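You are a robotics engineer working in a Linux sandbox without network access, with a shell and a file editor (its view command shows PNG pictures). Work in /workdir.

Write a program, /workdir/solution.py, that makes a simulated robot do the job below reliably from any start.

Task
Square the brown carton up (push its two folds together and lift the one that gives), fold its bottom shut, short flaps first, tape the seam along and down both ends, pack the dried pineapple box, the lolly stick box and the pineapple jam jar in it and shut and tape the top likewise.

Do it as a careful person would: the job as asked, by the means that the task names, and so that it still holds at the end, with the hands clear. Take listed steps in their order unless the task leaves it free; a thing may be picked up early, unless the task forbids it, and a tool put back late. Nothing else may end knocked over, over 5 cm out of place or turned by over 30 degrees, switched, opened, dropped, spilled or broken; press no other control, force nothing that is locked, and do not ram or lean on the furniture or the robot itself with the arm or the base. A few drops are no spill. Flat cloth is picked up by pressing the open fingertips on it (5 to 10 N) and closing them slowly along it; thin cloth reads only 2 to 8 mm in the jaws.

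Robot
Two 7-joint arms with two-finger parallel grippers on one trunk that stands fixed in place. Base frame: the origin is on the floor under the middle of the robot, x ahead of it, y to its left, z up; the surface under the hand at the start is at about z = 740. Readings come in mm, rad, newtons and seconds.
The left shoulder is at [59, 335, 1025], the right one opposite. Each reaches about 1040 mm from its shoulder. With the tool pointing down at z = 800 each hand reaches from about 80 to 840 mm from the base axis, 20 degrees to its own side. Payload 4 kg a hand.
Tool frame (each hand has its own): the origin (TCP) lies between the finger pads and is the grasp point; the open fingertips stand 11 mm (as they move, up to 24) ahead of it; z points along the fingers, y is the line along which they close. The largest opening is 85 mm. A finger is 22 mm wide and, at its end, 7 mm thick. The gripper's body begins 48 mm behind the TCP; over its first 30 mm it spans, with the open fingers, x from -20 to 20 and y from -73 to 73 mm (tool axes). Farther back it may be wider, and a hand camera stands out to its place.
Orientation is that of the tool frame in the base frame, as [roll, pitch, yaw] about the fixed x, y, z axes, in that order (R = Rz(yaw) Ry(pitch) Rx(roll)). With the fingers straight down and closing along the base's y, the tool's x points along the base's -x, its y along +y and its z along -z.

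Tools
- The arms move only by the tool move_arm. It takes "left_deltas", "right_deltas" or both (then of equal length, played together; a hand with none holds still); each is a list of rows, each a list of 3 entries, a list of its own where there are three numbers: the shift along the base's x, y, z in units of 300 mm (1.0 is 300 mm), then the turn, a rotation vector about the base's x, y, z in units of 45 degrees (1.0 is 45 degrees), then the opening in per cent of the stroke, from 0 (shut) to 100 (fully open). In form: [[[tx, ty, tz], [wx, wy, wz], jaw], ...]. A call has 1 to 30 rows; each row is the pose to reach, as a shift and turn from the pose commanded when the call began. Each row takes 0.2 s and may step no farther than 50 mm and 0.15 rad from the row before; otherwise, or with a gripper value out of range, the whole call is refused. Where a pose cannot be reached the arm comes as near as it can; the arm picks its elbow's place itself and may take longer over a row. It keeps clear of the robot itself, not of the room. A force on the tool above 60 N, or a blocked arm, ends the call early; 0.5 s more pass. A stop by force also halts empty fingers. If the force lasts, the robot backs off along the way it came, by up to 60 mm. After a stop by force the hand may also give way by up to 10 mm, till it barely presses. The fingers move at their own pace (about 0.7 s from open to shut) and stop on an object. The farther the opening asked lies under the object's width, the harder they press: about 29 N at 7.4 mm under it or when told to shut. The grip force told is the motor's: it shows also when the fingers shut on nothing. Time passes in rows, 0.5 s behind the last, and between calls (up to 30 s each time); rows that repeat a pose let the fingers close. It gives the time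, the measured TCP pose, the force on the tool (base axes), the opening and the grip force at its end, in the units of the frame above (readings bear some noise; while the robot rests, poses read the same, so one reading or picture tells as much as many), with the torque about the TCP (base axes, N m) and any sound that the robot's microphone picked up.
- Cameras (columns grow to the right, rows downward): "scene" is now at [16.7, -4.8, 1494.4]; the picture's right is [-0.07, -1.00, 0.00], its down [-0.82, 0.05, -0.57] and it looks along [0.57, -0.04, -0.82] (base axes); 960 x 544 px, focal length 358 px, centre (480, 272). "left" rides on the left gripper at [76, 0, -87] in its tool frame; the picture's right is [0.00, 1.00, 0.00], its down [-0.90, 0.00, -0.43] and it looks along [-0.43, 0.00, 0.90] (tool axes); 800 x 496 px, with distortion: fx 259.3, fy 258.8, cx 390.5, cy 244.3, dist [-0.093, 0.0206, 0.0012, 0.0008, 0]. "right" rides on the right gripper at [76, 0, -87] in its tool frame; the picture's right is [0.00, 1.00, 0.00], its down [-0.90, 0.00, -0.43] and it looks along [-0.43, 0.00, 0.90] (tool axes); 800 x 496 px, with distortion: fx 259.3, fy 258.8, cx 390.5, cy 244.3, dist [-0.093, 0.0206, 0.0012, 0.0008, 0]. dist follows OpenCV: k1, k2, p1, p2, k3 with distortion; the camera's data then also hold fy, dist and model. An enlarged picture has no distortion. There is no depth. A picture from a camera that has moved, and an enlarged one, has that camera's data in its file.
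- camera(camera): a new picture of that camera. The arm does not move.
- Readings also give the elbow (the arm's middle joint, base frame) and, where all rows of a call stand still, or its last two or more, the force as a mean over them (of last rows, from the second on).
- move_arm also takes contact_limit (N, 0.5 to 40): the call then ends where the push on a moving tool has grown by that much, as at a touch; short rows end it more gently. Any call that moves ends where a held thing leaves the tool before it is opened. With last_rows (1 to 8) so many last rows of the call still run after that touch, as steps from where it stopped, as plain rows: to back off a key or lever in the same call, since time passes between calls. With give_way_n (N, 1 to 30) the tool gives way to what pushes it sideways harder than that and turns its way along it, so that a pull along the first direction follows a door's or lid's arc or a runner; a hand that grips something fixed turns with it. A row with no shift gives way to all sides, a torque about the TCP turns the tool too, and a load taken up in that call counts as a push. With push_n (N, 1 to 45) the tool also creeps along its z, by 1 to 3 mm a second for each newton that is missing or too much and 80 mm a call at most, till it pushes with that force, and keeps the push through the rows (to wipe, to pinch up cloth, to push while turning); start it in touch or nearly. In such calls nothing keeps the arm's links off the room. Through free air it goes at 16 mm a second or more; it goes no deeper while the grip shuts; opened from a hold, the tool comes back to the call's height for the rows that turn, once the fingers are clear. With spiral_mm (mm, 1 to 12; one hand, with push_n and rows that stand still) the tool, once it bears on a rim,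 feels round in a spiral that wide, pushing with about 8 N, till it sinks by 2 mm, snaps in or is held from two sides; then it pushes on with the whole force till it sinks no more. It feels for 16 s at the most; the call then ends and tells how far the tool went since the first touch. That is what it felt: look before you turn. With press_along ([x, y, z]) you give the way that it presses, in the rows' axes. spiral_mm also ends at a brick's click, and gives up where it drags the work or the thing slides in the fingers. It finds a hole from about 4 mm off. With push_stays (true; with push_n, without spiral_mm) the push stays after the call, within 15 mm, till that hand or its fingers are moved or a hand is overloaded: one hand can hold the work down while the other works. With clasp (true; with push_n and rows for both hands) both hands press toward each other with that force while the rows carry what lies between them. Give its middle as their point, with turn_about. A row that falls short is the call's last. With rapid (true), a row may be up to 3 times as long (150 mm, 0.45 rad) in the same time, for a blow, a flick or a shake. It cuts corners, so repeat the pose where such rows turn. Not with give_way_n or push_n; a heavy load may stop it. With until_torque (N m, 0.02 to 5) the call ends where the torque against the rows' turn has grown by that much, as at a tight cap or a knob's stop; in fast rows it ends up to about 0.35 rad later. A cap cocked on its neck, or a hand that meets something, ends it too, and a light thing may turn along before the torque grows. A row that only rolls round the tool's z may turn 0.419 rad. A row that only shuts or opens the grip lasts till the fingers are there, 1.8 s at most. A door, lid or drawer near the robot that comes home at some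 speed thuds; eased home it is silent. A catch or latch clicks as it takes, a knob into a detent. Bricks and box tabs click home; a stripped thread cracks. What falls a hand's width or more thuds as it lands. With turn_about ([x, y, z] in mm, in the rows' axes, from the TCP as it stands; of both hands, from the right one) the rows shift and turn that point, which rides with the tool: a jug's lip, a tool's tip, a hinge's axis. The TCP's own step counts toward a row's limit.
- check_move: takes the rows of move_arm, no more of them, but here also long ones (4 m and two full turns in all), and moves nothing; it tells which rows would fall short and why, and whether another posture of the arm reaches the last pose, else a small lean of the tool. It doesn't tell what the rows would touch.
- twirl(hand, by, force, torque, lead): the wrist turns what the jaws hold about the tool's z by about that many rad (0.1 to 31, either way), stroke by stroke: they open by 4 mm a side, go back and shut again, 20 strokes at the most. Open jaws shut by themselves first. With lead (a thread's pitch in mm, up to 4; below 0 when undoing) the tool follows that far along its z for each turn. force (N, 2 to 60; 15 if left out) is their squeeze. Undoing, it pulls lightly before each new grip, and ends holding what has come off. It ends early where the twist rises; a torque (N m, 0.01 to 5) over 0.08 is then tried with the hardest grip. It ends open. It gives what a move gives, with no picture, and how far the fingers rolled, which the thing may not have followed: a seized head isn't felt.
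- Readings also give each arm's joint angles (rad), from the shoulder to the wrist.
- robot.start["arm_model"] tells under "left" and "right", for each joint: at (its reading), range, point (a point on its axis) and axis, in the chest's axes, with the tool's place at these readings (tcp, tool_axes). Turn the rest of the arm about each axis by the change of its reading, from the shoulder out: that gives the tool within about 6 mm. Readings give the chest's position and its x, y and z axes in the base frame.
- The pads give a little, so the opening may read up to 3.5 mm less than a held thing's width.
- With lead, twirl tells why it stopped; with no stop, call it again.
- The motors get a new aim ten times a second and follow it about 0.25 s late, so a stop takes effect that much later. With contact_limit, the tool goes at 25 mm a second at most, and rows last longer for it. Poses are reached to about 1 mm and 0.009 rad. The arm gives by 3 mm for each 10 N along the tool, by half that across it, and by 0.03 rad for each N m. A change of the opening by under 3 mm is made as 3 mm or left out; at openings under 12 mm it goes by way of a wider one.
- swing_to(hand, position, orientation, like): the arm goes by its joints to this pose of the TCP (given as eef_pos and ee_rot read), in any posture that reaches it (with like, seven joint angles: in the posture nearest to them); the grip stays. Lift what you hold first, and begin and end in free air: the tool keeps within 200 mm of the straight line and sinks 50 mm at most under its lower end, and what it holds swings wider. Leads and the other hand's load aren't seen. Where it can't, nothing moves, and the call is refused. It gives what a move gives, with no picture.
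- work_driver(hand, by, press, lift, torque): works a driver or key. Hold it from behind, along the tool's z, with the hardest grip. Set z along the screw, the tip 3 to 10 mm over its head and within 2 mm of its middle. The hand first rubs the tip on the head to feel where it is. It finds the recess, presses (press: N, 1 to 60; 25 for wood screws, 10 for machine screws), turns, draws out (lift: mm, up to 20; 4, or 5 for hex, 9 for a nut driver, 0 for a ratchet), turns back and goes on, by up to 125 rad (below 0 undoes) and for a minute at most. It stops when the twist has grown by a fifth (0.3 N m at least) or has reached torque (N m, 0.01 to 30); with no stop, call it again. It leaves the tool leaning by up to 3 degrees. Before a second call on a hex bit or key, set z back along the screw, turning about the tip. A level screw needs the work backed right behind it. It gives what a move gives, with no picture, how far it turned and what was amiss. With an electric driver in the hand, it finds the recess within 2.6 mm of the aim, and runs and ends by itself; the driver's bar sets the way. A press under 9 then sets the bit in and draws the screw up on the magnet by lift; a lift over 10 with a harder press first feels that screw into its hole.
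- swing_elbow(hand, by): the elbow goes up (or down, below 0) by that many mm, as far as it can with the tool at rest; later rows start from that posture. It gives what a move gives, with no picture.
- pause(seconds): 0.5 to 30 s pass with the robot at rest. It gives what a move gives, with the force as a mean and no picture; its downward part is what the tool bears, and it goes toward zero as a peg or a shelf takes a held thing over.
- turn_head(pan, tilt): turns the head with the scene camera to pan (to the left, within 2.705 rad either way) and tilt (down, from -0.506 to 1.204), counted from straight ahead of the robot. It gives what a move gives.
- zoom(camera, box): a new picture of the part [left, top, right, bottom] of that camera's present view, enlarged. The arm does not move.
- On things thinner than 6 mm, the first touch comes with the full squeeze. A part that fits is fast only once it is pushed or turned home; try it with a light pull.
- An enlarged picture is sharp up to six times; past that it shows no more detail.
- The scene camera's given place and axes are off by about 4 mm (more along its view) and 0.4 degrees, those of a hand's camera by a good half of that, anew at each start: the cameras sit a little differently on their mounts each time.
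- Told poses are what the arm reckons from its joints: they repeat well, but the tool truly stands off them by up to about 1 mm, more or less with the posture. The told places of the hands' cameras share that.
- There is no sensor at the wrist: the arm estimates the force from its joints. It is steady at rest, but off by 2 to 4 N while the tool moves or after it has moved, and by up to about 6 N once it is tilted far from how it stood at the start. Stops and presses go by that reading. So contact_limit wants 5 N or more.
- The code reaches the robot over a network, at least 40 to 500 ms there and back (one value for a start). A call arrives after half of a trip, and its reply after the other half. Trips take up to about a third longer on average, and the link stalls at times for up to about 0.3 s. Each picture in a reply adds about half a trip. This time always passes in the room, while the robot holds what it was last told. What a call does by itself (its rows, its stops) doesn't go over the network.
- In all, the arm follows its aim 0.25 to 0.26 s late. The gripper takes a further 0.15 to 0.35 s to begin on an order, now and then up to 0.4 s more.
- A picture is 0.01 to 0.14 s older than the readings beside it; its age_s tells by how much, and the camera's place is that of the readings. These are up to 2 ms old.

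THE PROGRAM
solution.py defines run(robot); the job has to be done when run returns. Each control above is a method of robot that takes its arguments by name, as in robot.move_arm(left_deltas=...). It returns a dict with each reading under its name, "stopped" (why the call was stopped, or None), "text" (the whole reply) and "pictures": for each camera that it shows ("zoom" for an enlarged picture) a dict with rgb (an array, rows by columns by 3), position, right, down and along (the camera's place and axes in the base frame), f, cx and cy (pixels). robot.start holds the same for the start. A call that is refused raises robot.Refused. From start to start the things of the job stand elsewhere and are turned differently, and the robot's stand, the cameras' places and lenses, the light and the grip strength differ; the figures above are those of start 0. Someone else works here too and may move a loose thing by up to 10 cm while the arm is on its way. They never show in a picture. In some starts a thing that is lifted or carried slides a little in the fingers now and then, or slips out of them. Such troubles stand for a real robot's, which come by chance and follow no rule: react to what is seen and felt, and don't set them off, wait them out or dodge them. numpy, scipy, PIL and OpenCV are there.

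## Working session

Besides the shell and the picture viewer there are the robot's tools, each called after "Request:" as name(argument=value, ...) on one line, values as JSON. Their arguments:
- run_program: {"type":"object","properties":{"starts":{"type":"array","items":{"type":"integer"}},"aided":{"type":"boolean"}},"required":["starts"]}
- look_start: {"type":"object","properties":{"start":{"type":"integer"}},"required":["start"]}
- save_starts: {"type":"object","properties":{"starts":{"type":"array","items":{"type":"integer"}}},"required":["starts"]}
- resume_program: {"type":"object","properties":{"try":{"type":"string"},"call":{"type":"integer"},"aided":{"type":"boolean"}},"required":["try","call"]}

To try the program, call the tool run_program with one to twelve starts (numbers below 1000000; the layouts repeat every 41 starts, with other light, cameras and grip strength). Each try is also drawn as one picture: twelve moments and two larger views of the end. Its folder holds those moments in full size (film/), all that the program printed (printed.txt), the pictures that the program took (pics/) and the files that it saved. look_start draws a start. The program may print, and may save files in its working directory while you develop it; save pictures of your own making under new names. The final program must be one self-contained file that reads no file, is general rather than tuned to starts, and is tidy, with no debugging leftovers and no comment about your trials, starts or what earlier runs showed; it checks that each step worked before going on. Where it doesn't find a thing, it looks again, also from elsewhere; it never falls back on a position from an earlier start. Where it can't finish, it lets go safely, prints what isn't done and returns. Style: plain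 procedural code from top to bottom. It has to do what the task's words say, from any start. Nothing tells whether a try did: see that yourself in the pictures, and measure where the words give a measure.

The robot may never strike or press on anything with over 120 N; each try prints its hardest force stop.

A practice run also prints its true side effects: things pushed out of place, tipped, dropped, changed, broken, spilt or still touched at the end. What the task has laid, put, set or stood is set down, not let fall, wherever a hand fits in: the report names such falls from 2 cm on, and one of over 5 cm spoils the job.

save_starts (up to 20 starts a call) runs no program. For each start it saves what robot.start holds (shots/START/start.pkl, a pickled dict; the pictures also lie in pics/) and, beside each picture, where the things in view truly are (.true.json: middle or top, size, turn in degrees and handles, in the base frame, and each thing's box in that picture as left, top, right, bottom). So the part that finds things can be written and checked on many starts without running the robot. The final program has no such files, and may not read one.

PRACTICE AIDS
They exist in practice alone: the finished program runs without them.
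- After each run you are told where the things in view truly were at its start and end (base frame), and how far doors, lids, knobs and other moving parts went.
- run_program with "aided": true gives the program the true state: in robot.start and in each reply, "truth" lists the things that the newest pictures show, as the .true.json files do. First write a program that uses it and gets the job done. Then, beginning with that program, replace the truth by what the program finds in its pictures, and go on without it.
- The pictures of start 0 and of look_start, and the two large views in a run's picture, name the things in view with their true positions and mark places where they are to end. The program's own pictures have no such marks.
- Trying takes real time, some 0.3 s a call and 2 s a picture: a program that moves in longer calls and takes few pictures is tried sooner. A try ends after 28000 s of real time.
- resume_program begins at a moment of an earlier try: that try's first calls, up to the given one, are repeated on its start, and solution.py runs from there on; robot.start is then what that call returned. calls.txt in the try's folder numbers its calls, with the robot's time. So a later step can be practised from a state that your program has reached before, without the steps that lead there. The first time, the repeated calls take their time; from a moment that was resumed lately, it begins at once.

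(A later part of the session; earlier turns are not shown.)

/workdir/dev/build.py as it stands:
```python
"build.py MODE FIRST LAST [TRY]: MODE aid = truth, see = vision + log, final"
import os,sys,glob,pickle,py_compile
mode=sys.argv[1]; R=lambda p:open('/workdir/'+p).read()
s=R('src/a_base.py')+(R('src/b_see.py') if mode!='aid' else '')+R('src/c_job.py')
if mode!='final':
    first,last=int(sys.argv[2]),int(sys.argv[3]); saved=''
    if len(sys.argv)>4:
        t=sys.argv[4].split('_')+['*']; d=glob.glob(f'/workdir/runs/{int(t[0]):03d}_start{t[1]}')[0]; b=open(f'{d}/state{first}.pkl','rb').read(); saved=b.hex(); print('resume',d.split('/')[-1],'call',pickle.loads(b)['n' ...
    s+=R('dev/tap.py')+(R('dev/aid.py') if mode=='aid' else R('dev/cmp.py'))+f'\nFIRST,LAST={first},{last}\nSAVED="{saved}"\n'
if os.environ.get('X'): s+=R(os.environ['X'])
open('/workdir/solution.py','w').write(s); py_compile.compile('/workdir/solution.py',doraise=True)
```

```bash
cd /workdir && cat src/b_see.py
```

```text
# ---------------------------------------------------------------- pictures

def project(picture, points):
    view = (np.asarray(points, float) - picture['position']) @ picture['axes']
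    return picture['centre'] + picture['f'] * view[..., :2] / np.maximum(view[..., 2:], 10)


def sample(picture, points):
    """The pixels at those of the points that are in the picture."""
    spots = project(picture, points).reshape(-1, 2).round().astype(int)
    spots = spots[((spots >= 0) & (spots < picture['pixels'].shape[1::-1])).all(1)]
    return picture['pixels'][spots[:, 1], spots[:, 0]]


def develop(raw, camera):
    """Straighten a picture, balance its colours on the grey table, and turn them to hue, saturation and value."""
    f, centre, rgb = raw['f'], np.array([raw['cx'], raw['cy']]), np.asarray(raw['rgb'])
    if 'dist' in raw:
        lens = np.array([[f, 0, centre[0]], [0, raw['fy'], centre[1]], [0, 0, 1]])
        f, centre = 2 * f, 2 * centre
        straight = np.array([[f, 0, centre[0]], [0, f, centre[1]], [0, 0, 1]])
        size = 2 * rgb.shape[1], 2 * rgb.shape[0]
        maps = cv2.initUndistortRectifyMap(lens, np.array(raw['dist'], float), None, straight, size, cv2.CV_32FC1)
        rgb = cv2.remap(rgb, *maps, cv2.INTER_LINEAR)
    rgb = cv2.GaussianBlur(rgb.astype(np.float32) / 255, (0, 0), 1)
    axes = np.column_stack([raw['right'], raw['down'], raw['along']])
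    shift, rotation = state['mounts'][camera]
    picture = dict(position=raw['position'] + axes @ shift, axes=rotation @ axes, f=f, centre=centre, pixels=rgb)
    grey = sample(picture, np.mgrid[300:750:10, -750:400:10, TABLE:TABLE + 1].T)
    grey = grey[(grey.max(1) < .97) & (grey.min(1) > np.maximum(.25, .7 * grey.max(1)))]
    if len(grey) > 30:
        rgb /= np.median(grey / grey.mean(1, keepdims=True), axis=0)
    picture['pixels'] = cv2.cvtColor(rgb, cv2.COLOR_RGB2HSV)
    return picture


def photo(camera):
    return develop(state['robot'].camera(camera=camera)['pictures'][camera], camera)


def zoom_on(spot, reach):
    """An enlarged picture from the head of what lies within `reach` to the left and right of a spot."""
    view = state['view']
    size = np.array(view['pixels'].shape[1::-1])
    distance = (spot - view['position']) @ view['axes'][:, 2]
    half = size * min(view['f'] * reach / distance / size[0], .5)
    middle = np.clip(project(view, spot), half, size - half)
    box = np.r_[middle - half, middle + half].round().astype(int).tolist()
    return develop(state['robot'].zoom(camera='scene', box=box)['pictures']['zoom'], 'scene')


def photo_from_above(spot, height=1190):
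    """Take a picture with a free hand from a height over a spot, or from as near there as the arm reaches."""
    hand = min(HANDS, key=lambda hand: (hand in state['held'], np.linalg.norm(spot - SHOULDERS[hand])))
    way = level(spot - AHEAD * 45 - SHOULDERS[hand], 0)
    way *= np.clip(np.linalg.norm(way), 280, 590) / np.linalg.norm(way)
    pose = level(SHOULDERS[hand] + way, height - 87), frame(-UP, AHEAD), 85
    approach(**{hand: [(level(pose[0], max(pose[0][2], aim(hand)[0][2])),) + pose[1:], pose]})
    picture = photo(hand)
    rest(hand)
    return picture


def outline(picture, points):
    return cv2.convexHull(project(picture, points).astype(np.float32))[:, 0]


def likeness(picture, colour):
    """A map that is 1 on a colour, -1 on the table and the tray, -0.4 on what may hide the colour, -0.1 in glare."""
    hue, saturation, value = cv2.split(picture['pixels'])

    def share(name):
        middle, width, least = COLOURS[name]
        return (np.abs(wrap(hue - middle)) < width) * (value > .06) * np.clip((saturation - least) / .12 + .5, 0, 1)

    other = -.4 - .6 * np.maximum((saturation < .25) * (value > .22), share('teal'))
    other[value > .94] = -.1
    if colour == 'orange':
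        # Card in the shade looks nearly orange, so on the carton more saturation is asked for.
        points, _ = carton_model()[0](*state['seen']['carton'][:3])[0]
        saturation -= cv2.fillConvexPoly(np.zeros_like(value), outline(picture, points).astype(np.int32), .15)
    return (other + share(colour) * (1 - other)).astype(np.float32)


def overlap(picture, maps, parts):
    """The likeness summed within the outlines of convex parts, listed from back to front, and their area."""
    outlines = [outline(picture, points) for points, _ in parts]
    corners, size = np.vstack(outlines), picture['pixels'].shape[1::-1]
    low, high = np.clip([corners.min(0) - 1, corners.max(0) + 2], 0, size).astype(int)
    sums = np.zeros(2)
    if (high <= low).any():
        return sums
    canvas = np.zeros((high - low)[::-1], np.uint8)
    for k, polygon in enumerate(outlines):
        cv2.fillConvexPoly(canvas, ((polygon - low) * 16).round().astype(np.int32), k + 1, shift=4)
    for k, (_, colour) in enumerate(parts):
        if colour:
            mask = (canvas == k + 1).view(np.uint8)
            mean = cv2.mean(maps[colour][low[1]:high[1], low[0]:high[0]], mask)[0]
            sums += cv2.countNonZero(mask) * np.array([mean, 1])
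    return sums


def fit(views, guesses, spans, steps):
    """Search round one or more guesses for the figures with which a shape lies best on its colours.

    `views` are pairs of a picture and the shape in it. Gives the figures and the mean
    likeness within the shape, or -1 if much of it is out of the first picture.
    """
    guesses = np.atleast_2d(guesses)
    maps = [{colour: likeness(picture, colour) for colour in {colour for _, colour in shape(*guesses[0])} if colour}
            for picture, shape in views]
    weights = np.array([(picture['position'][2] - TABLE) / picture['f'] for picture, _ in views]) ** 2

    def sums(figures):
        return weights @ [overlap(picture, colours, shape(*figures)) for (picture, shape), colours in zip(views, maps)]

    def misfit(figures):
        return -sums(figures)[0]

    def descend(guess):
        ranges = [middle + step * np.arange(-(span // step), span // step + 1)
                  for middle, span, step in zip(guess, spans, steps)]
        figures = np.array(min(itertools.product(*ranges), key=misfit), float)
        bounds = figures[:, None] + np.outer(steps, [-4, 4])
        for scale in (.6, -.25, .1):
            simplex = figures + np.vstack([np.zeros(len(figures)), np.diag(steps) * scale])
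            figures = minimize(misfit, figures, method='Nelder-Mead', bounds=bounds,
                               options=dict(initial_simplex=simplex, xatol=.1, fatol=np.inf)).x
        return figures

    best = min(map(descend, guesses), key=misfit)
    total, area = sums(best)
    picture, shape = views[0]
    points = np.vstack([points for points, _ in shape(*best)])
    return best, total / area if area and len(sample(picture, points)) > .6 * len(points) else -1


# ---------------------------------------------------------------- the shapes of things

def block(*limits):
    return np.array(list(itertools.product(*limits)), float)


def drum(x, y, radius, heights):
    return np.array([[x + radius * cos(a), y + radius * sin(a), z] for a in range(0, 360, 15) for z in heights])


def bevelled(x, y, z):
    return np.vstack([block(*([x, y, z] + np.outer(1 - .7 * row, [3.6, -3.6]))) for row in np.eye(3)])


def placed(parts, position, axes):
    return [(position + points @ axes.T, colour) for points, colour in parts]


def standing(parts, height=TABLE):
    """The shape of a thing on the table, as a function of its x, y and yaw."""
    return lambda x, y, yaw=0: placed(parts, np.array([x, y, height]), turn(UP, yaw))


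def tube(x, y, yaw, angle=2):
    """The carton with all flaps open, lying on a long wall with its short walls raised by an angle."""
    rise, out = 160 * np.array([cos(angle), sin(angle)]), CARD * np.array([-sin(angle), cos(angle)])
    left, right = np.array([[-108 - rise[0] / 2, CARD], [108 - rise[0] / 2, CARD]])
    long = [left - [0, CARD], right - [0, CARD], left + rise + [0, CARD], right + rise + [0, CARD]]
    short = [left + out, left + rise + out, right - out, right + rise - out]
    points = [[a, side * end, z] for walls, end in ((long, 128), (short, 124)) for a, z in walls for side in (-1, 1)]
    return standing([(np.array(points), 'card')])(x, y, yaw)


def height_at(roll, shut):
    """The height of the carton's middle when it is rolled about its length and touches the table."""
    ends = [HALF_HIGH if shut > end else LONG_HINGE[1] + FLAP - 1 for end in (0, 1)]
    return TABLE + HALF_WIDE * abs(cos(roll)) + max(ends[1] * sin(roll), -ends[0] * sin(roll))


def carton_shape(roll, shut, flaps, upright):
    """The squared carton, rolled about its length, with so many ends shut and the last one's flaps at an angle.

    `upright` lists the long flaps of that end which still stand: -1 is the near one and 1 the far one.
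    """
    points = []
    for end, side in enumerate((-1, 1)):
        angle = 0 if shut <= end else flaps if shut == end + 1 else 90
        across, along = LONG_HINGE[0] - 80 * sin(angle), LONG_HINGE[1] + 80 * cos(angle)
        points += [block((-108, 108), (-83, 83), [side * 49]), block((-108, 108), (-across, across), [side * along]),
                   block((-113, 113), (-78, 78), [side * (45 if angle else 124)])]
    parts = [np.vstack(points) @ turn(AHEAD, -90 - roll).T]
    parts += [block((-108, 108), (side * 80, side * 83), (0, LONG_HINGE[1] + 80)) for side in upright]
    return standing([(points, 'card') for points in parts], height_at(roll, shut))


def good_shape(name):
    """The shape of a box, or of the jar's lid, as a function of its x, y, yaw, z and tilt; at first, on the tray."""
    half = np.array(SIZES[name]) / 2

    def box(x, y, yaw, z=TABLE + 4 + half[2], tilt=0):
        parts = [(block(*np.outer(half, [-1, 1])), 'orange' if name == PINEAPPLE else 'blue')]
        return placed(parts, np.array([x, y, z]), attitude(yaw, tilt))

    def lid(x, y, yaw=0, z=TABLE + 4 + 2 * half[2], tilt=0):
        parts = [(drum(0, 0, 21.5, (-6.5 * sin(tilt), 6.5 * sin(tilt))), 'gold')]
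        return placed(parts, np.array([x, y, z]), attitude(yaw, tilt))

    return lid if name == JAR else box


def hang_of(angle, u, w):
    """Where the right hand's TCP is on the gun, and the hand's axes in the gun's, when it hangs at an angle."""
    return np.array([u, GUN_GRIP[1], w]), frame([sin(angle), 0, -cos(angle)], np.array([cos(angle), 0, sin(angle)]))


def attitude(yaw, pitch=0, roll=0):
    return turn(UP, yaw) @ turn(RIGHT, pitch) @ turn(AHEAD, roll)


def red_bar(x, y, yaw, z=TABLE + GUN_HEIGHT, pitch=0):
    """The core of the gun's handle."""
    return placed([(BAR, 'red')], np.array([x, y, z]), attitude(yaw, pitch))


def gun_at(x, y, yaw, z, pitch, roll):
    """The middle and the axes of the gun, from the middle of its handle and its attitude."""
    axes = attitude(yaw, pitch, roll)
    return [x, y, z] - axes @ HANDLE.mean(0), axes


def fallen_gun(eye):
    """The shape of the gun in any attitude, as it is seen from a point."""
    def shape(*figures):
        centre, axes = gun_at(*figures)
        return placed(WHOLE_GUN if (eye - centre) @ axes[:, 2] > 0 else WHOLE_GUN[::-1], centre, axes)
    return shape


HANDLE, ROLL, HUB = bevelled((-153, -22), (-27, -5), (-19, 19)), drum(38, 9, 53.5, (-24, 24.5)), drum(38, 9, 36, [25])
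PLATE = np.array([[u, v, -28] for u, v in ((-40, 23), (67, 23), (146, -49), (138, -57), (-40, -33))])
WHOLE_GUN = [(PLATE, None), (HUB * [1, 1, -1], 'red'), (HANDLE, 'red'), (drum(*ROLLER[:2], 12, (-24, 24)), 'orange'),
             (ROLL, 'orange'), (HUB, 'red')]
BAR = block((-58, 58), (-11, 11), (-11, 11))
LYING_GUN = standing([(HANDLE, 'red'), (ROLL, None), (HUB, 'red')], TABLE + GUN_HEIGHT)
HELD_GUN = [(ROLL, 'orange'), (HUB, 'red'), (HANDLE, 'red')]
HAND = np.vstack([block((-11, 11), (-48, 0, 48), [15]), block((-20, 20), (-73, 0, 73), (-35, -90)),
                  block((-55, 100), (-20, 20), [-84])])
TRAY = standing([(block((-88, 88), (-128, 128), (0, 11)), 'teal')])


# ---------------------------------------------------------------- finding things

def seek(name, shape, steps, least, reach, yaw_span=90, region=(480, -150, 240, 640), views=('head', 'hand')):
    """Find a thing where it was last, else anywhere on the table, else from a free hand above the table.

    Gives its figures: x, y and, with more steps, its yaw and opening angle. `least` is the likeness it needs.
    """
    count, last = len(steps), state['seen'].get(name)

    def anywhere(picture):
        return fit([(picture, shape)], [*region[:2], -90, 45][:count], (*region[2:], yaw_span, 45), steps)

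    for view in ('last',) * (last is not None) + views:
        if view == 'hand':
            picture = photo_from_above(level((620, region[1]) if last is None else last, 0) + AHEAD * 80)
            figures, quality = anywhere(picture)
        else:
            guess = last[:count] if view == 'last' else anywhere(photo('scene'))[0]
            picture = zoom_on(level(guess, TABLE + 60), reach)
            spans = (2 * steps[0], 2 * steps[1]) + ((yaw_span, 45) if state['attempt'] else steps[2:])
            figures, quality = fit([(picture, shape)], guess, spans, steps)
        if quality > least:
            state['seen'][name], state['picture'] = figures, picture
            return figures
    raise Hitch(f'the {name} is not to be found')


def find_tray_edge():
    _, y, yaw = seek('tray', TRAY, (40, 40, 30), 0, 420)
    return y - 90 * abs(sin(yaw)) - 130 * abs(cos(yaw))


def spot_fallen_gun():
    """Find the gun's handle from three sides, and try on it all the ways the gun may lie."""
    state['seen'].pop('gun', None)
    spot = level(seek('gun', red_bar, (20, 20, 20), .2, 400, region=(480, -380, 240, 420)), TABLE + GUN_HEIGHT)
    spot += (state['picture']['position'] - spot) * .1
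    pictures = [photo_from_above(spot + AHEAD * 110 + RIGHT * side) for side in (-110, 130)]
    pictures.append(state['picture'])
    (x, y, yaw, z, pitch), quality = fit([(picture, red_bar) for picture in pictures], (*spot[:2], 0, 860, 0),
                                         (120, 120, 80, 100, 60), (24, 24, 26, 25, 30))
    if quality < .3:
        raise Hitch('it is not clear how the gun lies')
    guesses = [(x, y, yaw + 90 - 90 * end, z, pitch * end, roll) for end in (1, -1) for roll in (0, 90, 180, 270)]
    views = [(picture, fallen_gun(picture['position'])) for picture in pictures]
    return gun_at(*fit(views, guesses, (0, 0, 12, 0, 12, 30), (15, 15, 12, 15, 12, 30))[0])


def spot_gun():
    """The gun's middle and axes."""
    try:
        figures = seek('gun', LYING_GUN, (25, 25, 20), .6, 400, 180, views=('head',))
    except Hitch:
        return spot_fallen_gun()
    return level(figures, TABLE + GUN_HEIGHT), attitude(figures[2])


def grip_yaw(x, yaw=None):
    """The yaw of the left hand on a thing that lies along a yaw; on the upright jar, one that suits the arm's reach."""
    return 90 + (x - 500) / 7 if yaw is None else -45 + wrap(yaw + 45, 180)


def spot_good(name):
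    """The middle and yaw of one of the goods on the tray."""
    figures = seek(name, good_shape(name), SEARCH[name][0], .15, 300, region=(*state['seen']['tray'][:2], 200, 225))
    return level(figures, TABLE + 4 + SIZES[name][2] / 2), grip_yaw(figures[0], *figures[2:])


def spot_fallen_good(name):
    """Search the table, the carton and the space behind it for one of the goods, and look at it from three sides.

    Gives its middle, yaw and tilt. For a jar on its side, the lid stands for the middle.
    """
    shape, middle, height = good_shape(name), np.array([470, 70, 785]), SIZES[name][2]

    def search(pictures, x, y, z, spans, steps):
        guesses = [(x, y, 0, z, tilt) for tilt in ((0, 90) if name == JAR else (0,))]
        return fit([(picture, shape) for picture in pictures], guesses, spans, steps)

    pictures = [zoom_on(middle, 650)] + [photo_from_above(state['carton']['centre'] + AHEAD * x) for x in (30, 200)]
    finds = [search([picture], *middle, (260, 480, 60, 0, 0), (24, 24, 60, 2, 2)) for picture in pictures]
    spot = level(max(finds, key=lambda find: (find[0][0] < middle[0] + 260, find[1]))[0], middle[2])
    # The lid mirrors the lamps into a camera on its left.
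    pictures = [zoom_on(spot, 300)] + [photo_from_above(spot + AHEAD * x + RIGHT * 30) for x in (-30, 100)]
    (x, y, yaw, z, tilt), quality = search(pictures, *spot[:2], 815, (48, 48, 80, 60, 0), (16, 16, 26, 20, 10))
    spot = np.array([x, y, z])
    # The packed boxes have yellow print, which is a little like the lid.
    on_print = name == JAR and (np.abs(in_line(spot) - [PLACES[LOLLY][0], 0]) < [66, 28]).all()
    if quality < (.35 if on_print else -.1):
        raise Hitch(f'the {name} is not to be found')
    if name != JAR:
        return level(spot, max(z, TABLE + height / 2)), grip_yaw(x, yaw), abs(tilt)
    # Through its glass the lid looks higher than it is; outside the carton the jar is taken as low as it can rest.
    if not in_carton(spot, np.inf):
        z = TABLE
    if abs(tilt) < 45:
        return level(spot, max(z - height / 2, TABLE + 32)), grip_yaw(x), 0
    return level(spot, max(z - 10, TABLE + 24)), grip_yaw(x, yaw), 90


def is_packed(name, spot):
    """Whether one of the goods shows from above at its spot in the carton."""
    top = spot[2] + (SIZES[name][2] / 2 if name == JAR else 0)
    view = photo_from_above(spot + AHEAD * 45 + RIGHT * 30), good_shape(name)
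    return fit([view], (*spot[:2], -90, top), (30, 30, 0, 0), (15, 15, 10, 3))[1] > 0


def look_closer(picture, shape, centre, yaw, steps, least):
    """The middle and yaw of a thing in a new picture, moved or not; the given ones where glare hides its colour."""
    figures, quality = fit([(picture, shape)], [*centre[:2], yaw][:len(steps)], (120, 120, 40), steps)
    return (level(figures, centre[2]), [*figures, yaw][2]) if quality > least else (centre, yaw)


def measure_hang():
    """See how the gun hangs in the right hand, and give the angle."""
    position, axes = measured('right')

    def shape(*figures):
        offset, rotation = hang_of(*figures)
        return placed(HELD_GUN, position - axes @ rotation.T @ offset, axes @ rotation.T)

    figures, quality = fit([(photo('right'), shape)], (85, -122, 0), (48, 24, 10), (6, 12, 10))
    if quality < .45:
        raise Hitch('the gun does not hang in the fingers')
    state['held']['right'] = hang_of(*figures)
    return figures[0]


def carton_model():
    """The carton's shape as it should be by now, and the steps of the search for it."""
    carton = state['carton']
    if carton['roll'] == 0:
        return tube, (40, 40, 20, 20) if carton['angle'] > 10 else (40, 40, 15)
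    return carton_shape(carton['roll'], carton['shut'], carton['flaps'], carton['upright']), (30, 30, 15)


def find_carton():
    """Look at the carton, and note its middle, its yaw and, while it is being squared, the angle of its walls."""
    carton = state['carton']
    figures = seek('carton', *carton_model(), .65, 450)
    middle = -45 if carton['roll'] in (90, 270) else -90
    figures[2] = middle + wrap(figures[2] - middle, 180)
    carton.update(centre=level(figures, height_at(carton['roll'], carton['shut'])), yaw=figures[2],
                  angle=[*figures, carton['angle']][3])
    return carton


def expect_carton(centre, yaw, **changes):
    state['carton'].update(changes)
    state['seen']['carton'] = np.array([centre[0], centre[1], yaw, state['carton']['angle']])


def check_unmoved(limit=11):
    """With the hands at the carton or on their way, make sure that it still is where it was seen; gives its figures."""
    shape, before = carton_model()[0], state['seen']['carton']
    state['picture'] = zoom_on(level(before, TABLE + 60), 450)
    view = state['picture'], lambda x, y, yaw: shape(x, y, yaw, *before[3:])
    figures, quality = fit([view], before[:3], (90, 90, 15), (30, 30, 15))
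    if quality < .4:
        return before
    if np.linalg.norm((figures - before[:3]) * [1, 1, 1.5]) > limit:
        raise Hitch('the carton has been moved')
    return figures


def follow_carton():
    """Note how far the carton has crept under the fingers."""
    carton = state['carton']
    figures = state['seen']['carton'] = check_unmoved(25)
    carton.update(centre=level(figures, carton['centre'][2]), yaw=figures[2])


def carton_frame():
    ex = heading(state['carton']['yaw'])
    return state['carton']['centre'], ex, np.cross(UP, ex)


def in_line(centre):
    """How far a spot lies along and across the carton from its middle."""
    return ((centre - state['carton']['centre']) @ turn(UP, state['carton']['yaw']))[:2]


def in_carton(points, top):
    """Whether any of the points lies within the carton's outline, lower than `top` above its middle."""
    carton = state['carton']
    points = np.atleast_2d(points - carton['centre']) @ turn(UP, carton['yaw'])
    return ((np.abs(points[:, :2]) < [HALF_LONG + 6, HALF_WIDE + 6]).all(1) & (points[:, 2] < top)).any()


def tint(picture, along, across, heights):
    """The median hue, saturation and value of a patch of the carton, given in its axes from its middle."""
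    carton = state['carton']
    pixels = sample(picture, carton['centre'] + block(along, across, heights) @ turn(UP, carton['yaw']).T)
    return np.median(pixels, axis=0) if len(pixels) else np.zeros(3)


def brightness(across, height):
    """How bright a strip along the top of the carton last seen is, to its near wall: card that faces up is brighter."""
    along = range(-80, 81, 5)
    wall = tint(state['picture'], along, [-HALF_WIDE], np.arange(755, 825, 5) - state['carton']['centre'][2])
    return tint(state['picture'], along, [across], [height])[2] / max(wall[2], .01)


def upright_flaps():
    """Which of the long flaps of the carton last seen are not folded in."""
    near, far = brightness(-46, 76), brightness(46, 76)
    return [-1] * int(near < 1.23) + [1] * int(far < max(1.16, .6 * near))


def taped(picture, along, heights):
    """Whether a patch of the carton is more saturated on both sides of the seam's line than farther out."""
    card = tint(picture, along, (-52, -46, -40, 40, 46, 52), heights)[1]
    return all(tint(picture, along, side * np.arange(6, 18, 3), heights)[1] > card + .06 for side in (-1, 1))


def seam_taped(pictures, spots, height=HALF_HIGH):
    return all(any(taped(picture, spot + np.arange(-8, 9, 4), [height]) for picture in pictures) for spot in spots)


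def calibrate_hand(hand, picture):
    """Find how a hand's camera sits on its mount, from the outlines of the open fingertips."""
    position, axes = measured(hand)
    shade = np.sqrt(cv2.GaussianBlur(picture['pixels'][..., 2], (0, 0), 1))
    shifts = np.mgrid[-8:8.1:.5, -8:8.1:.5, -8:8.1:1].reshape(3, -1).T
    fingertip = np.array([[9.8, 48, 9.5], [9.8, 42.5, 9.5], [-12, 42.5, 9.5], [-12, 42.5, -2]])
    contrast = 0
    for side in (-1, 1):
        corners = position + fingertip * [1, side, 1] @ axes.T
        for start, end in zip(corners, corners[1:]):
            across = unit(project(picture, end) - project(picture, start))[::-1] * [-2 * side, 2 * side]
            spots = project(picture, np.linspace(start, end, 10)[1:-1] - (shifts @ picture['axes'].T)[:, None])
            outer, inner = (cv2.remap(shade, (spots + k * across).astype(np.float32), None, cv2.INTER_LINEAR)
                            for k in (1, -1))
            contrast += np.sqrt(np.maximum(outer - inner, 0)).mean(1)
    shift = shifts[contrast.argmax()]
    state['mounts'][hand] = state['mounts'][hand][0] + shift, np.eye(3)
    picture['position'] += picture['axes'] @ shift


def calibrate():
    """Set the hands' cameras right by their fingertips, and the head's by what they see of the flat carton."""
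    guess = state['seen']['carton'][:3]
    approach(**{hand: (level(guess, TABLE + 215) + RIGHT * side * 125, frame(-UP, AHEAD), 85)
                for hand, side in HANDS.items()})
    pictures = [photo(hand) for hand in HANDS]
    for hand, picture in zip(HANDS, pictures):
        calibrate_hand(hand, picture)
    pictures.append(zoom_on(level(guess, TABLE), 450))
    left, right, head = (level(fit([(picture, tube)], guess, (0, 0, 0), (20, 20, 8))[0], TABLE) for picture in pictures)
    if np.linalg.norm(left - right) > 10 or np.linalg.norm(head - level(guess, TABLE)) > 8:
        raise Hitch('the cameras disagree about the flat carton')
    told, true = (unit(spot - pictures[2]['position']) for spot in (head, (left + right) / 2))
    state['mounts']['scene'] = np.zeros(3), cv2.Rodrigues(np.cross(told, true))[0] @ state['mounts']['scene'][1]
    return (left + right) / 2
```

```bash
cd /workdir && cat src/a_base.py; sed -n 320,452p src/c_job.py
```

```text
"""Square up a flat carton, tape its bottom, pack three goods in it and tape its top.

Lengths are in mm and angles in degrees, in the base frame. A pose is a tuple
(position, axes, opening). The carton's own axes are ex (along its length, to the
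robot's right) and ey (across it, away from the robot).
"""
import itertools
import math
import re

import cv2
import numpy as np
from scipy.optimize import minimize
from scipy.spatial.transform import Rotation

UP, AHEAD, RIGHT = np.array([[0., 0, 1], [1, 0, 0], [0, -1, 0]])
HANDS = {'left': -1, 'right': 1}
TABLE, CLEAR_HEIGHT = 740., 1040.
FULL_SQUEEZE = 7.4  # so far under a thing's width the fingers press with all their force
SHOULDERS = {hand: np.array([59., -335 * side, 0]) for hand, side in HANDS.items()}
HAND_LENGTH = 310.  # from the wrist to the TCP
REST_JOINTS = np.array([-.3, .2, 0, 1.45, 0, 1.49, 0])

# The carton: outer half sizes, the flaps' hinges from the middle of the walls, its card.
HALF_LONG, HALF_WIDE, HALF_HIGH = 113.5, 83.5, 50.
SHORT_HINGE, LONG_HINGE = (112., 44.), (82., 48.)
FLAP, CARD = 82., 3.5
FLOOR = TABLE + 2 * CARD + 1

# The tape gun, along its length (u), to its left (v) and up (w) as it lies on the table.
GUN_HEIGHT, GUN_GRIP, GUN_NOSE = 29., np.array([-104., -16, 0]), 150.
GUN_HANG = 113.  # the angle from the tool's x to the gun's length while taping
ROLLER = np.array([142., -50, 0])

PINEAPPLE, LOLLY, JAR = 'dried pineapple box', 'lolly stick box', 'pineapple jam jar'
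SIZES = {PINEAPPLE: (120, 52, 40), LOLLY: (125, 45, 30), JAR: (52, 52, 60)}
# Their middles in the carton, along it and over its floor: the boxes lie one on the other.
PLACES = {PINEAPPLE: (-38, 20), LOLLY: (-37, 55), JAR: (66, 30)}
# The steps of the search for each in x, y and yaw, and the likeness it has from close by.
SEARCH = {PINEAPPLE: ((25, 25, 20), .15), LOLLY: ((25, 25, 20), .15), JAR: ((15, 15), .75)}

# Colours: hue, how far the hue may differ, least saturation.
COLOURS = {'card': (31, 13, .22), 'orange': (29, 11, .48), 'red': (0, 14, .22),
           'gold': (51, 13, .2), 'blue': (216, 18, .25), 'teal': (184, 14, .2)}

state = {}


class Hitch(Exception):
    """A step went wrong; it can be tried again after a new look."""


def verify(done, doubt):
    """Have a step done again while it doesn't look done, twice at most; after that, go on and say so."""
    if done:
        return
    state['doubts'] += 1
    if state['doubts'] <= 2:
        raise Hitch(doubt)
    print(f'Going on, though it looks as if {doubt}')


# ---------------------------------------------------------------- geometry

def sin(angle):
    return math.sin(math.radians(angle))


def cos(angle):
    return math.cos(math.radians(angle))


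def unit(vector):
    return np.asarray(vector, float) / np.linalg.norm(vector)


def turn(axis, angle):
    return cv2.Rodrigues(unit(axis) * math.radians(angle))[0]


def heading(yaw):
    return np.array([cos(yaw), sin(yaw), 0])


def yaw_of(vector):
    return math.degrees(math.atan2(vector[1], vector[0]))


def wrap(angle, period=360):
    return (angle + period / 2) % period - period / 2


def level(point, height):
    return np.array([point[0], point[1], height], float)


def frame(z, x):
    """Axes with the given z and with x as near to the given one as can be."""
    z = unit(z)
    x = unit(x - z * (x @ z))
    return np.column_stack([x, np.cross(z, x), z])


def leaning(toward, angle):
    """The direction of the fingers of a hand that leans over toward a side."""
    return -toward * sin(angle) - UP * cos(angle)


def reaching(hand, spot):
    """The direction of the fingers at a spot on the table: as near to straight down as the arm's reach allows."""
    way = level(SHOULDERS[hand] - spot, 0)
    distance = np.linalg.norm(way)
    return leaning(unit(way), math.degrees((distance - np.clip(distance, 270, 600)) / HAND_LENGTH))


def lead(opening):
    """How far the fingertips stand ahead of the TCP."""
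    return math.sqrt(57 ** 2 - (opening / 2 - 5.8) ** 2) - 32.7


def tips_at(spot, z, x, opening, push):
    """The pose in which the fingertips, pushing along `push`, touch a spot."""
    axes = frame(z, x)
    side = np.clip(4 * push @ axes, -1, 1)
    corner = [11 * side[0], 0 if opening else 6.5 * side[1], lead(opening)]
    return spot - axes @ corner, axes, opening


def shifted(pose, shift):
    return (pose[0] + shift,) + tuple(pose[1:])


def opened(pose, opening):
    return pose[0], pose[1], opening


def carried(pose, old, new, rotation):
    """A pose that rides with a thing which turns about `old` and goes to `new`."""
    return new + rotation @ (pose[0] - old), rotation @ pose[1], pose[2]


# ---------------------------------------------------------------- motion

def reading(hand, name):
    return np.array(state['reply'][f'{hand}_{name}'], float)


def measured(hand):
    return reading(hand, 'eef_pos'), Rotation.from_euler('xyz', reading(hand, 'ee_rot')).as_matrix()


def aim(hand):
    return state['aim'][hand]


def take_stock(hand):
    """Make the hand's measured pose its aim, as the robot does after a stop."""
    state['aim'][hand] = measured(hand) + (aim(hand)[2],)


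def spread(ways, step, twist):
    """Cut the hands' ways into equally many rows of limited length and turn."""
    rows = {hand: [aim(hand)] for hand in ways}
    for k in range(max(map(len, ways.values()))):
        legs, count = {}, 1
        for hand, way in ways.items():
            start, end = rows[hand][-1], way[min(k, len(way) - 1)]
            shift, vector = end[0] - start[0], Rotation.from_matrix(end[1] @ start[1].T).as_rotvec()
            legs[hand] = start, shift, vector, end[2]
            count = max(count, math.ceil(np.linalg.norm(shift) / step),
                        math.ceil(math.degrees(np.linalg.norm(vector)) / twist))
        for hand, (start, shift, vector, opening) in legs.items():
            rows[hand] += [(start[0] + shift * t, Rotation.from_rotvec(vector * t).as_matrix() @ start[1], opening)
                           for t in np.arange(1, count + 1) / count]
    return {hand: rows[hand][1:] for hand in ways}


def move(left=None, right=None, step=40, twist=7.5, touch=None, holding=False, loose=False):
    """Lead the hands through a pose or a list of poses each.

    With `touch` (N) the move ends at a contact, and True is returned. With `holding`,
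    the loss of the held thing is a hitch. With `loose`, the end of an arm's reach is none.
    """
    ways = {hand: way if isinstance(way, list) else [way]
            for hand, way in (('left', left), ('right', right)) if way is not None}
    rows = spread(ways, step, twist)
    while all(rows.values()):
        order = {'contact_limit': touch} if touch else {}
        for hand in rows:
            position, axes, _ = aim(hand)
            order[hand + '_deltas'] = [
                [((p - position) / 300).tolist(),
                 (Rotation.from_matrix(a @ axes.T).as_rotvec() * 4 / math.pi).tolist(), opening / .85]
                for p, a, opening in rows[hand][:30]]
        reply = state['reply'] = state['robot'].move_arm(**order)
        state['rips'] += len(re.findall(r'\brip\b', reply['text']))
        trouble = reply['stopped'] or ('out of reach' if 'out of reach' in reply['text'] else '')
        row = re.search(r'row (\d+)', reply['stopped'] or reply['text']) if trouble else None
        done = int(row.group(1)) if row else 30
        for hand in rows:
            state['aim'][hand] = rows[hand][:done][-1]
            rows[hand] = rows[hand][done:] or ([aim(hand)] if trouble else [])
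        if not trouble:
            continue
        for hand in HANDS:
            take_stock(hand)
        if 'as much as was asked' in trouble:
            return True
        if loose and trouble == 'out of reach':
            return False
        if 'held thing' not in trouble or holding:
            raise Hitch(trouble.split(';')[0])
        rows = spread(rows, 45, 8)
    return False


def press(step, **ways):
    """Move against something that ought to give."""
    if move(step=step, touch=35, **ways):
        raise Hitch('a hand met something that does not give')


def grip(hand, opening):
    """Set the fingers with the arm at rest, and tell how wide they end."""
    move(**{hand: opened(aim(hand), opening)})
    return float(reading(hand, 'opening'))


def wait(seconds):
    state['reply'] = state['robot'].pause(seconds=seconds)


def approach(step=40, holding=False, **poses):
    """Move through free air, and take out what offset earlier stops have left."""
    move(step=step, holding=holding, **poses)
    for hand in poses:
        goal = aim(hand)
        if np.linalg.norm(measured(hand)[0] - goal[0]) > 3.5:
            take_stock(hand)
            move(holding=holding, **{hand: goal})


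def tool_pose(hand, joints):
    """Where the tool is at these joint angles, by the arm's model."""
    model = state['arm_model'][hand]
    position, axes = np.array(model['tcp'], float), np.array(model['tool_axes'], float).T
    for k in reversed(range(7)):
        rotation = turn(model['axis'][k], math.degrees(joints[k] - model['at'][k]))
        position, axes = model['point'][k] + rotation @ (position - model['point'][k]), rotation @ axes
    chest = np.array(state['reply']['chest axes']).T
    return state['reply']['chest position'] + chest @ position, chest @ axes


def take_posture(hand, joints):
    """Bring the arm to a posture by its joints, in stages that keep the tool's way short."""
    start = reading(hand, 'joint angles')
    count = math.ceil(np.abs(joints - start).max() / .9)
    for t in np.arange(1, count + 1) / count:
        stage = start + (joints - start) * t
        position, axes = tool_pose(hand, stage)
        try:
            state['reply'] = state['robot'].swing_to(
                hand=hand, position=position.tolist(), like=stage.tolist(),
                orientation=Rotation.from_matrix(axes).as_euler('xyz').tolist())
        except state['robot'].Refused:
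            continue
        take_stock(hand)
    if np.abs(joints - reading(hand, 'joint angles')).max() > 1:
        raise Hitch(f'the {hand} arm did not come to its posture')


def withdraw(*hands):
    """Back the hands off whatever they touch, and raise them."""
    ways = {}
    for hand in hands:
        position, axes, opening = aim(hand)
        back = position + (UP - axes[:, 2]) * 22
        if position[2] < CLEAR_HEIGHT:
            ways[hand] = [(back, axes, opening), (level(back, CLEAR_HEIGHT + 30), axes, opening)]
    if ways:
        move(step=20, loose=True, **ways)


def rest(*hands):
    """Take raised hands aside, out of the head's view of the table, fingers down."""
    plain = {hand: tool_pose(hand, REST_JOINTS) + (aim(hand)[2],) for hand in hands
             if np.abs(reading(hand, 'joint angles') - REST_JOINTS)[4:].max() < 2}
    if plain:
        move(loose=True, **plain)
    for hand in hands:
        if np.abs(reading(hand, 'joint angles') - REST_JOINTS).max() > .35:
            take_posture(hand, REST_JOINTS)
        take_stock(hand)
        return
    centre, ex, skew = carton['centre'], heading(carton['yaw']), 160 * cos(carton['angle'])
    hold = centre - np.cross(UP, ex) * (18 if roll == 270 else 0)
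    goal = state['station'] + RIGHT * (30 if roll == 180 else 0)

    def clasp(*reach):
        return clasp_poses(hold, ex, HALF_LONG + np.array(reach), turn(ex, 46) @ -UP, (32, 52), -1)

    near = clasp(18, 22 + skew * .7)
    approach(**{hand: [shifted(pose, UP * 130), shifted(pose, UP * 50)] for hand, pose in near.items()})
    check_unmoved()
    if move(step=10, touch=12, **near):
        raise Hitch('a hand came down on the carton')
    move(step=8, **clasp(-3, skew * .6))
    poses = clasp(-6, -6)
    move(step=4, **poses)
    way = []
    for share, clear in [(0, 12)] + [(t, 14) for t in np.linspace(.1, 1, 10)] + [(1, -1)]:
        height = height_at(roll - 90 + 90 * share, carton['shut']) + clear
        way.append((level(centre + (goal - centre) * share, height),
                    turn(UP, (-90 - carton['yaw']) * share) @ turn(ex, -90 * share)))
    move(step=12, twist=4, **{hand: [carried(pose, centre, *stage) for stage in way] for hand, pose in poses.items()})
    angle = carton['angle']
    expect_carton(goal, -90, roll=roll, angle=90)
    move(step=8, **{hand: shifted(aim(hand), RIGHT * side * 22 + UP * 5) for hand, side in HANDS.items()})
    move(**{hand: shifted(aim(hand), RIGHT * side * 30 + UP * 140) for hand, side in HANDS.items()})
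    rest(*HANDS)
    find_carton()
    if (seam_taped([state['picture']], (-55, 55), HALF_WIDE) if roll == 180
            else brightness(35, LONG_HINGE[1] + FLAP) > 1.27):
        expect_carton(goal, -90, roll=roll - 90, angle=angle)
        raise Hitch('the carton did not turn over')


def swivel(yaw):
    """Clasp the carton from the left and right, and turn it on the table to this yaw at the station."""
    carton = find_carton()
    centre = carton['centre']
    bearing = -90 + wrap(carton['yaw'] + 90, 90)
    lengthwise = abs(wrap(carton['yaw'] - bearing, 180)) < 45
    reach, angle = HALF_LONG if lengthwise else HALF_WIDE, (yaw - carton['yaw'] + 45) % 180 - 45

    def clasp(gap):
        """The hold lies beyond the middle, so that the left wrist ends clear of the right arm."""
        hold = centre + heading(bearing + 90) * 32 + UP * 12
        return clasp_poses(hold, heading(bearing), [reach + gap] * 2, -UP, (22, 22), 1)

    approach(**{hand: [shifted(pose, UP * 170), shifted(pose, UP * 60)] for hand, pose in clasp(25).items()})
    check_unmoved()
    if move(step=10, touch=12, **clasp(18)):
        raise Hitch('a hand came down on the carton')
    move(step=5, **clasp(-6))
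    goal = level(state['station'], centre[2])
    way = [(centre + (goal - centre) * t, turn(UP, angle * t)) for t in np.linspace(0, 1, 10)]
    move(step=12, twist=4, **{hand: [carried(pose, centre, *stage) for stage in way]
                              for hand, pose in clasp(-6).items()})
    expect_carton(goal, carton['yaw'] + angle)
    move(step=10, **{hand: carried(pose, centre, *way[-1]) for hand, pose in clasp(18).items()})
    move(loose=True, **{hand: [shifted(aim(hand), RIGHT * side * 50 * abs(sin(angle)) + UP * z) for z in (15, 120)]
                        for hand, side in HANDS.items()})
    rest(*HANDS)


def straight_carton():
    """Look at the carton, and bring it back to the station if it has come to stand elsewhere."""
    for _ in range(3):
        carton = find_carton()
        if np.linalg.norm((carton['centre'] - state['station'])[:2]) < 25 and abs(carton['yaw'] + 90) < 8:
            return carton_frame()
        if state['held']:
            break
        swivel(-90)
    raise Hitch('the carton does not stay at its station')


# ---------------------------------------------------------------- shutting and taping

def on_flap(aside, out, hinge, angle, reach, gap=0):
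    """A spot on the outer face of a flap that is folded in by an angle, and the way into that face."""
    along, normal = UP * cos(angle) - out * sin(angle), out * cos(angle) + UP * sin(angle)
    foot = state['carton']['centre'] + aside + out * hinge[0] + UP * hinge[1]
    return foot + along * reach + normal * (CARD / 2 + gap), -normal


def short_face(side, angle, gap=0):
    """The pose for a fingertip on the left (-1) or the right (1) short flap."""
    _, ex, ey = carton_frame()
    spot, push = on_flap(-ey * 6, ex * side, SHORT_HINGE, angle, np.interp(angle, [0, 90], [60, 44]), gap)
    return tips_at(spot, leaning(ex * side, 42 if side < 0 else 30), ex * side, 0, push)


def both_shorts(angle, gap=0):
    """The pose in which the open right hand folds the right short flap and comes to lie on both."""
    _, ex, ey = carton_frame()
    spot, _ = on_flap(ey * 53, ex, SHORT_HINGE, angle, np.interp(angle, [0, 90], [58, 69.5]), gap)
    return tips_at(spot - ex * 42.5, -UP, ey, 85, -UP)


def long_edge(side, angle, sink):
    """The pose for a fingertip on the edge of the near (-1) or the far (1) long flap."""
    _, ex, ey = carton_frame()
    spot, _ = on_flap((ex * 60 + ey * 2) * side, ey * side, LONG_HINGE, angle, FLAP, -CARD / 2 * cos(angle))
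    return tips_at(spot - UP * sink, leaning(ex * side, 38), ey, 0, -UP)


def edge_press(side, last):
    """The way along which a fingertip draws a long flap down by its edge."""
    return [long_edge(side, 0, -12)] + [long_edge(side, angle, np.interp(angle, [40, 60], [7, 5]))
                                        for angle in (0, 5, *range(10, 81, 10), last)]


def near_face(angle, gap=0):
    """The pose for a fingertip on the near long flap."""
    _, ex, ey = carton_frame()
    spot, push = on_flap(-ex * 60, -ey, LONG_HINGE, angle, 60, gap)
    return tips_at(spot, -UP + (ex + ey) * .4, ey, 0, push)


def fold_short_flaps(end):
    """Fold both short flaps in, and leave the right hand on them."""
    approach(**{hand: shifted(short_face(side, 0, 25), UP * 90) for hand, side in HANDS.items()})
    check_unmoved()
    move(step=20, **{hand: short_face(side, 0, 15) for hand, side in HANDS.items()})
    press(8, **{hand: [short_face(side, a) for a in np.linspace(0, 96, 9)] for hand, side in HANDS.items()})
    move(right=[short_face(1, a, 4) for a in (75, 55, 35)] + [shifted(short_face(1, 35, 4), UP * 70)], step=15)
    move(right=shifted(both_shorts(30, 6), UP * 70), step=15)
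    press(8, right=[both_shorts(30, 6)] + [both_shorts(a) for a in range(40, 91, 10)] + [both_shorts(90, -6)])
    state['carton'].update(shut=end, flaps=90, upright=[-1, 1])
    pose, ex = short_face(-1, 90), carton_frame()[1]
    move(left=[shifted(pose, UP * 40 - ex * 30), shifted(pose, UP * 130 - ex * 70)], step=30)


def shut_flaps(end):
```

```bash
cd /workdir && cat dev/lg.sh; cat dev/dropg.sh; grep -n "pack the pine.*jar\|While" runs/076_start338/printed.txt | head -20; tail -60 runs/076_start338/calls.txt | cut -c1-200
```

```text
#!/bin/bash
# lg.sh TRY[_START] FROM TO [q]
t=${1%%_*}; s=${1#*_}; [ "$s" = "$1" ] && s='*'
f=$(ls -d /workdir/runs/$(printf %03d $((10#$t)))_start$s | head -1)/log.txt
awk -v a=$2 -v b=$3 '($1+0>=a && $1+0<=b){p=1} ($1+0>b){p=0} p' $f | { if [ "$4" = q ]; then cat; else sed -E 's/ q\[[^]]*\]//g'; fi; } | sed -E 's/\[ +/[/g; s/  +/ /g; s/\. / /g' | cut -c1-${W:-230}
#!/bin/bash
# dropg.sh PLAN FIRST LAST [TRY]
cd /workdir; (echo; echo "PLAN=$1"; cat dev/xg.py) > dev/xx.py; X=dev/xx.py python3 dev/build.py see $2 $3 $4
1:While trying to pack the pineapple jam jar: dropped on purpose
2:While trying to pack the pineapple jam jar: dropped on purpose
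3:While trying to pack the pineapple jam jar: dropped on purpose
4:While trying to pack the pineapple jam jar: dropped on purpose
5:While trying to pack the pineapple jam jar: stopped in row 3 (left hand): the held thing left the tool
6:While trying to pack the pineapple jam jar: stopped in row 2 (left hand): the held thing left the tool
7:While trying to pack the pineapple jam jar: stopped in row 3 (left hand): the held thing left the tool
8:While trying to pack the pineapple jam jar: stopped in row 3 (left hand): the held thing left the tool
9:While trying to pack the pineapple jam jar: stopped in row 3 (left hand): the held thing left the tool
10:While trying to pack the pineapple jam jar: stopped in row 2 (left hand): the held thing left the tool
11:While trying to pack the pineapple jam jar: stopped in row 3 (left hand): the held thing left the tool
12:While trying to pack the pineapple jam jar: stopped in row 3 (left hand): the held thing left the tool
487 1093.6 s move_arm
488 1093.8 s camera
489 1096.6 s move_arm
490 1099.5 s move_arm
491 1099.7 s camera
492 1102.4 s move_arm
493 1107.7 s move_arm
494 1117.1 s move_arm
495 1118.5 s move_arm
496 1119.3 s move_arm
497 1120.4 s move_arm
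498 1123.2 s move_arm
499 1124.7 s move_arm
500 1127.7 s move_arm
501 1127.9 s zoom
502 1128.1 s zoom
503 1130.2 s move_arm
504 1130.3 s camera
505 1133.0 s move_arm
506 1136.0 s move_arm
507 1136.1 s camera
508 1138.3 s move_arm
509 1139.9 s zoom
510 1143.0 s move_arm
511 1143.1 s camera
512 1146.0 s move_arm
513 1148.9 s move_arm
514 1149.0 s camera
515 1151.8 s move_arm
516 1156.3 s move_arm
517 1164.9 s move_arm
518 1166.4 s move_arm
519 1167.4 s move_arm
520 1168.6 s move_arm
521 1171.4 s move_arm
522 1172.3 s move_arm
523 1175.3 s move_arm
524 1175.4 s zoom
525 1175.7 s zoom
526 1177.8 s move_arm
527 1177.8 s camera
528 1180.5 s move_arm
529 1183.5 s move_arm
530 1183.6 s camera
531 1186.4 s move_arm
532 1188.0 s zoom
533 1190.9 s move_arm
534 1191.0 s camera
535 1193.8 s move_arm
536 1196.8 s move_arm
537 1196.9 s camera
538 1200.3 s move_arm
539 1205.7 s move_arm
540 1214.4 s move_arm
541 1215.7 s move_arm
542 1216.7 s move_arm
543 1217.9 s move_arm
544 1221.4 s move_arm
545 1223.0 s move_arm
546 1226.0 s move_arm
```

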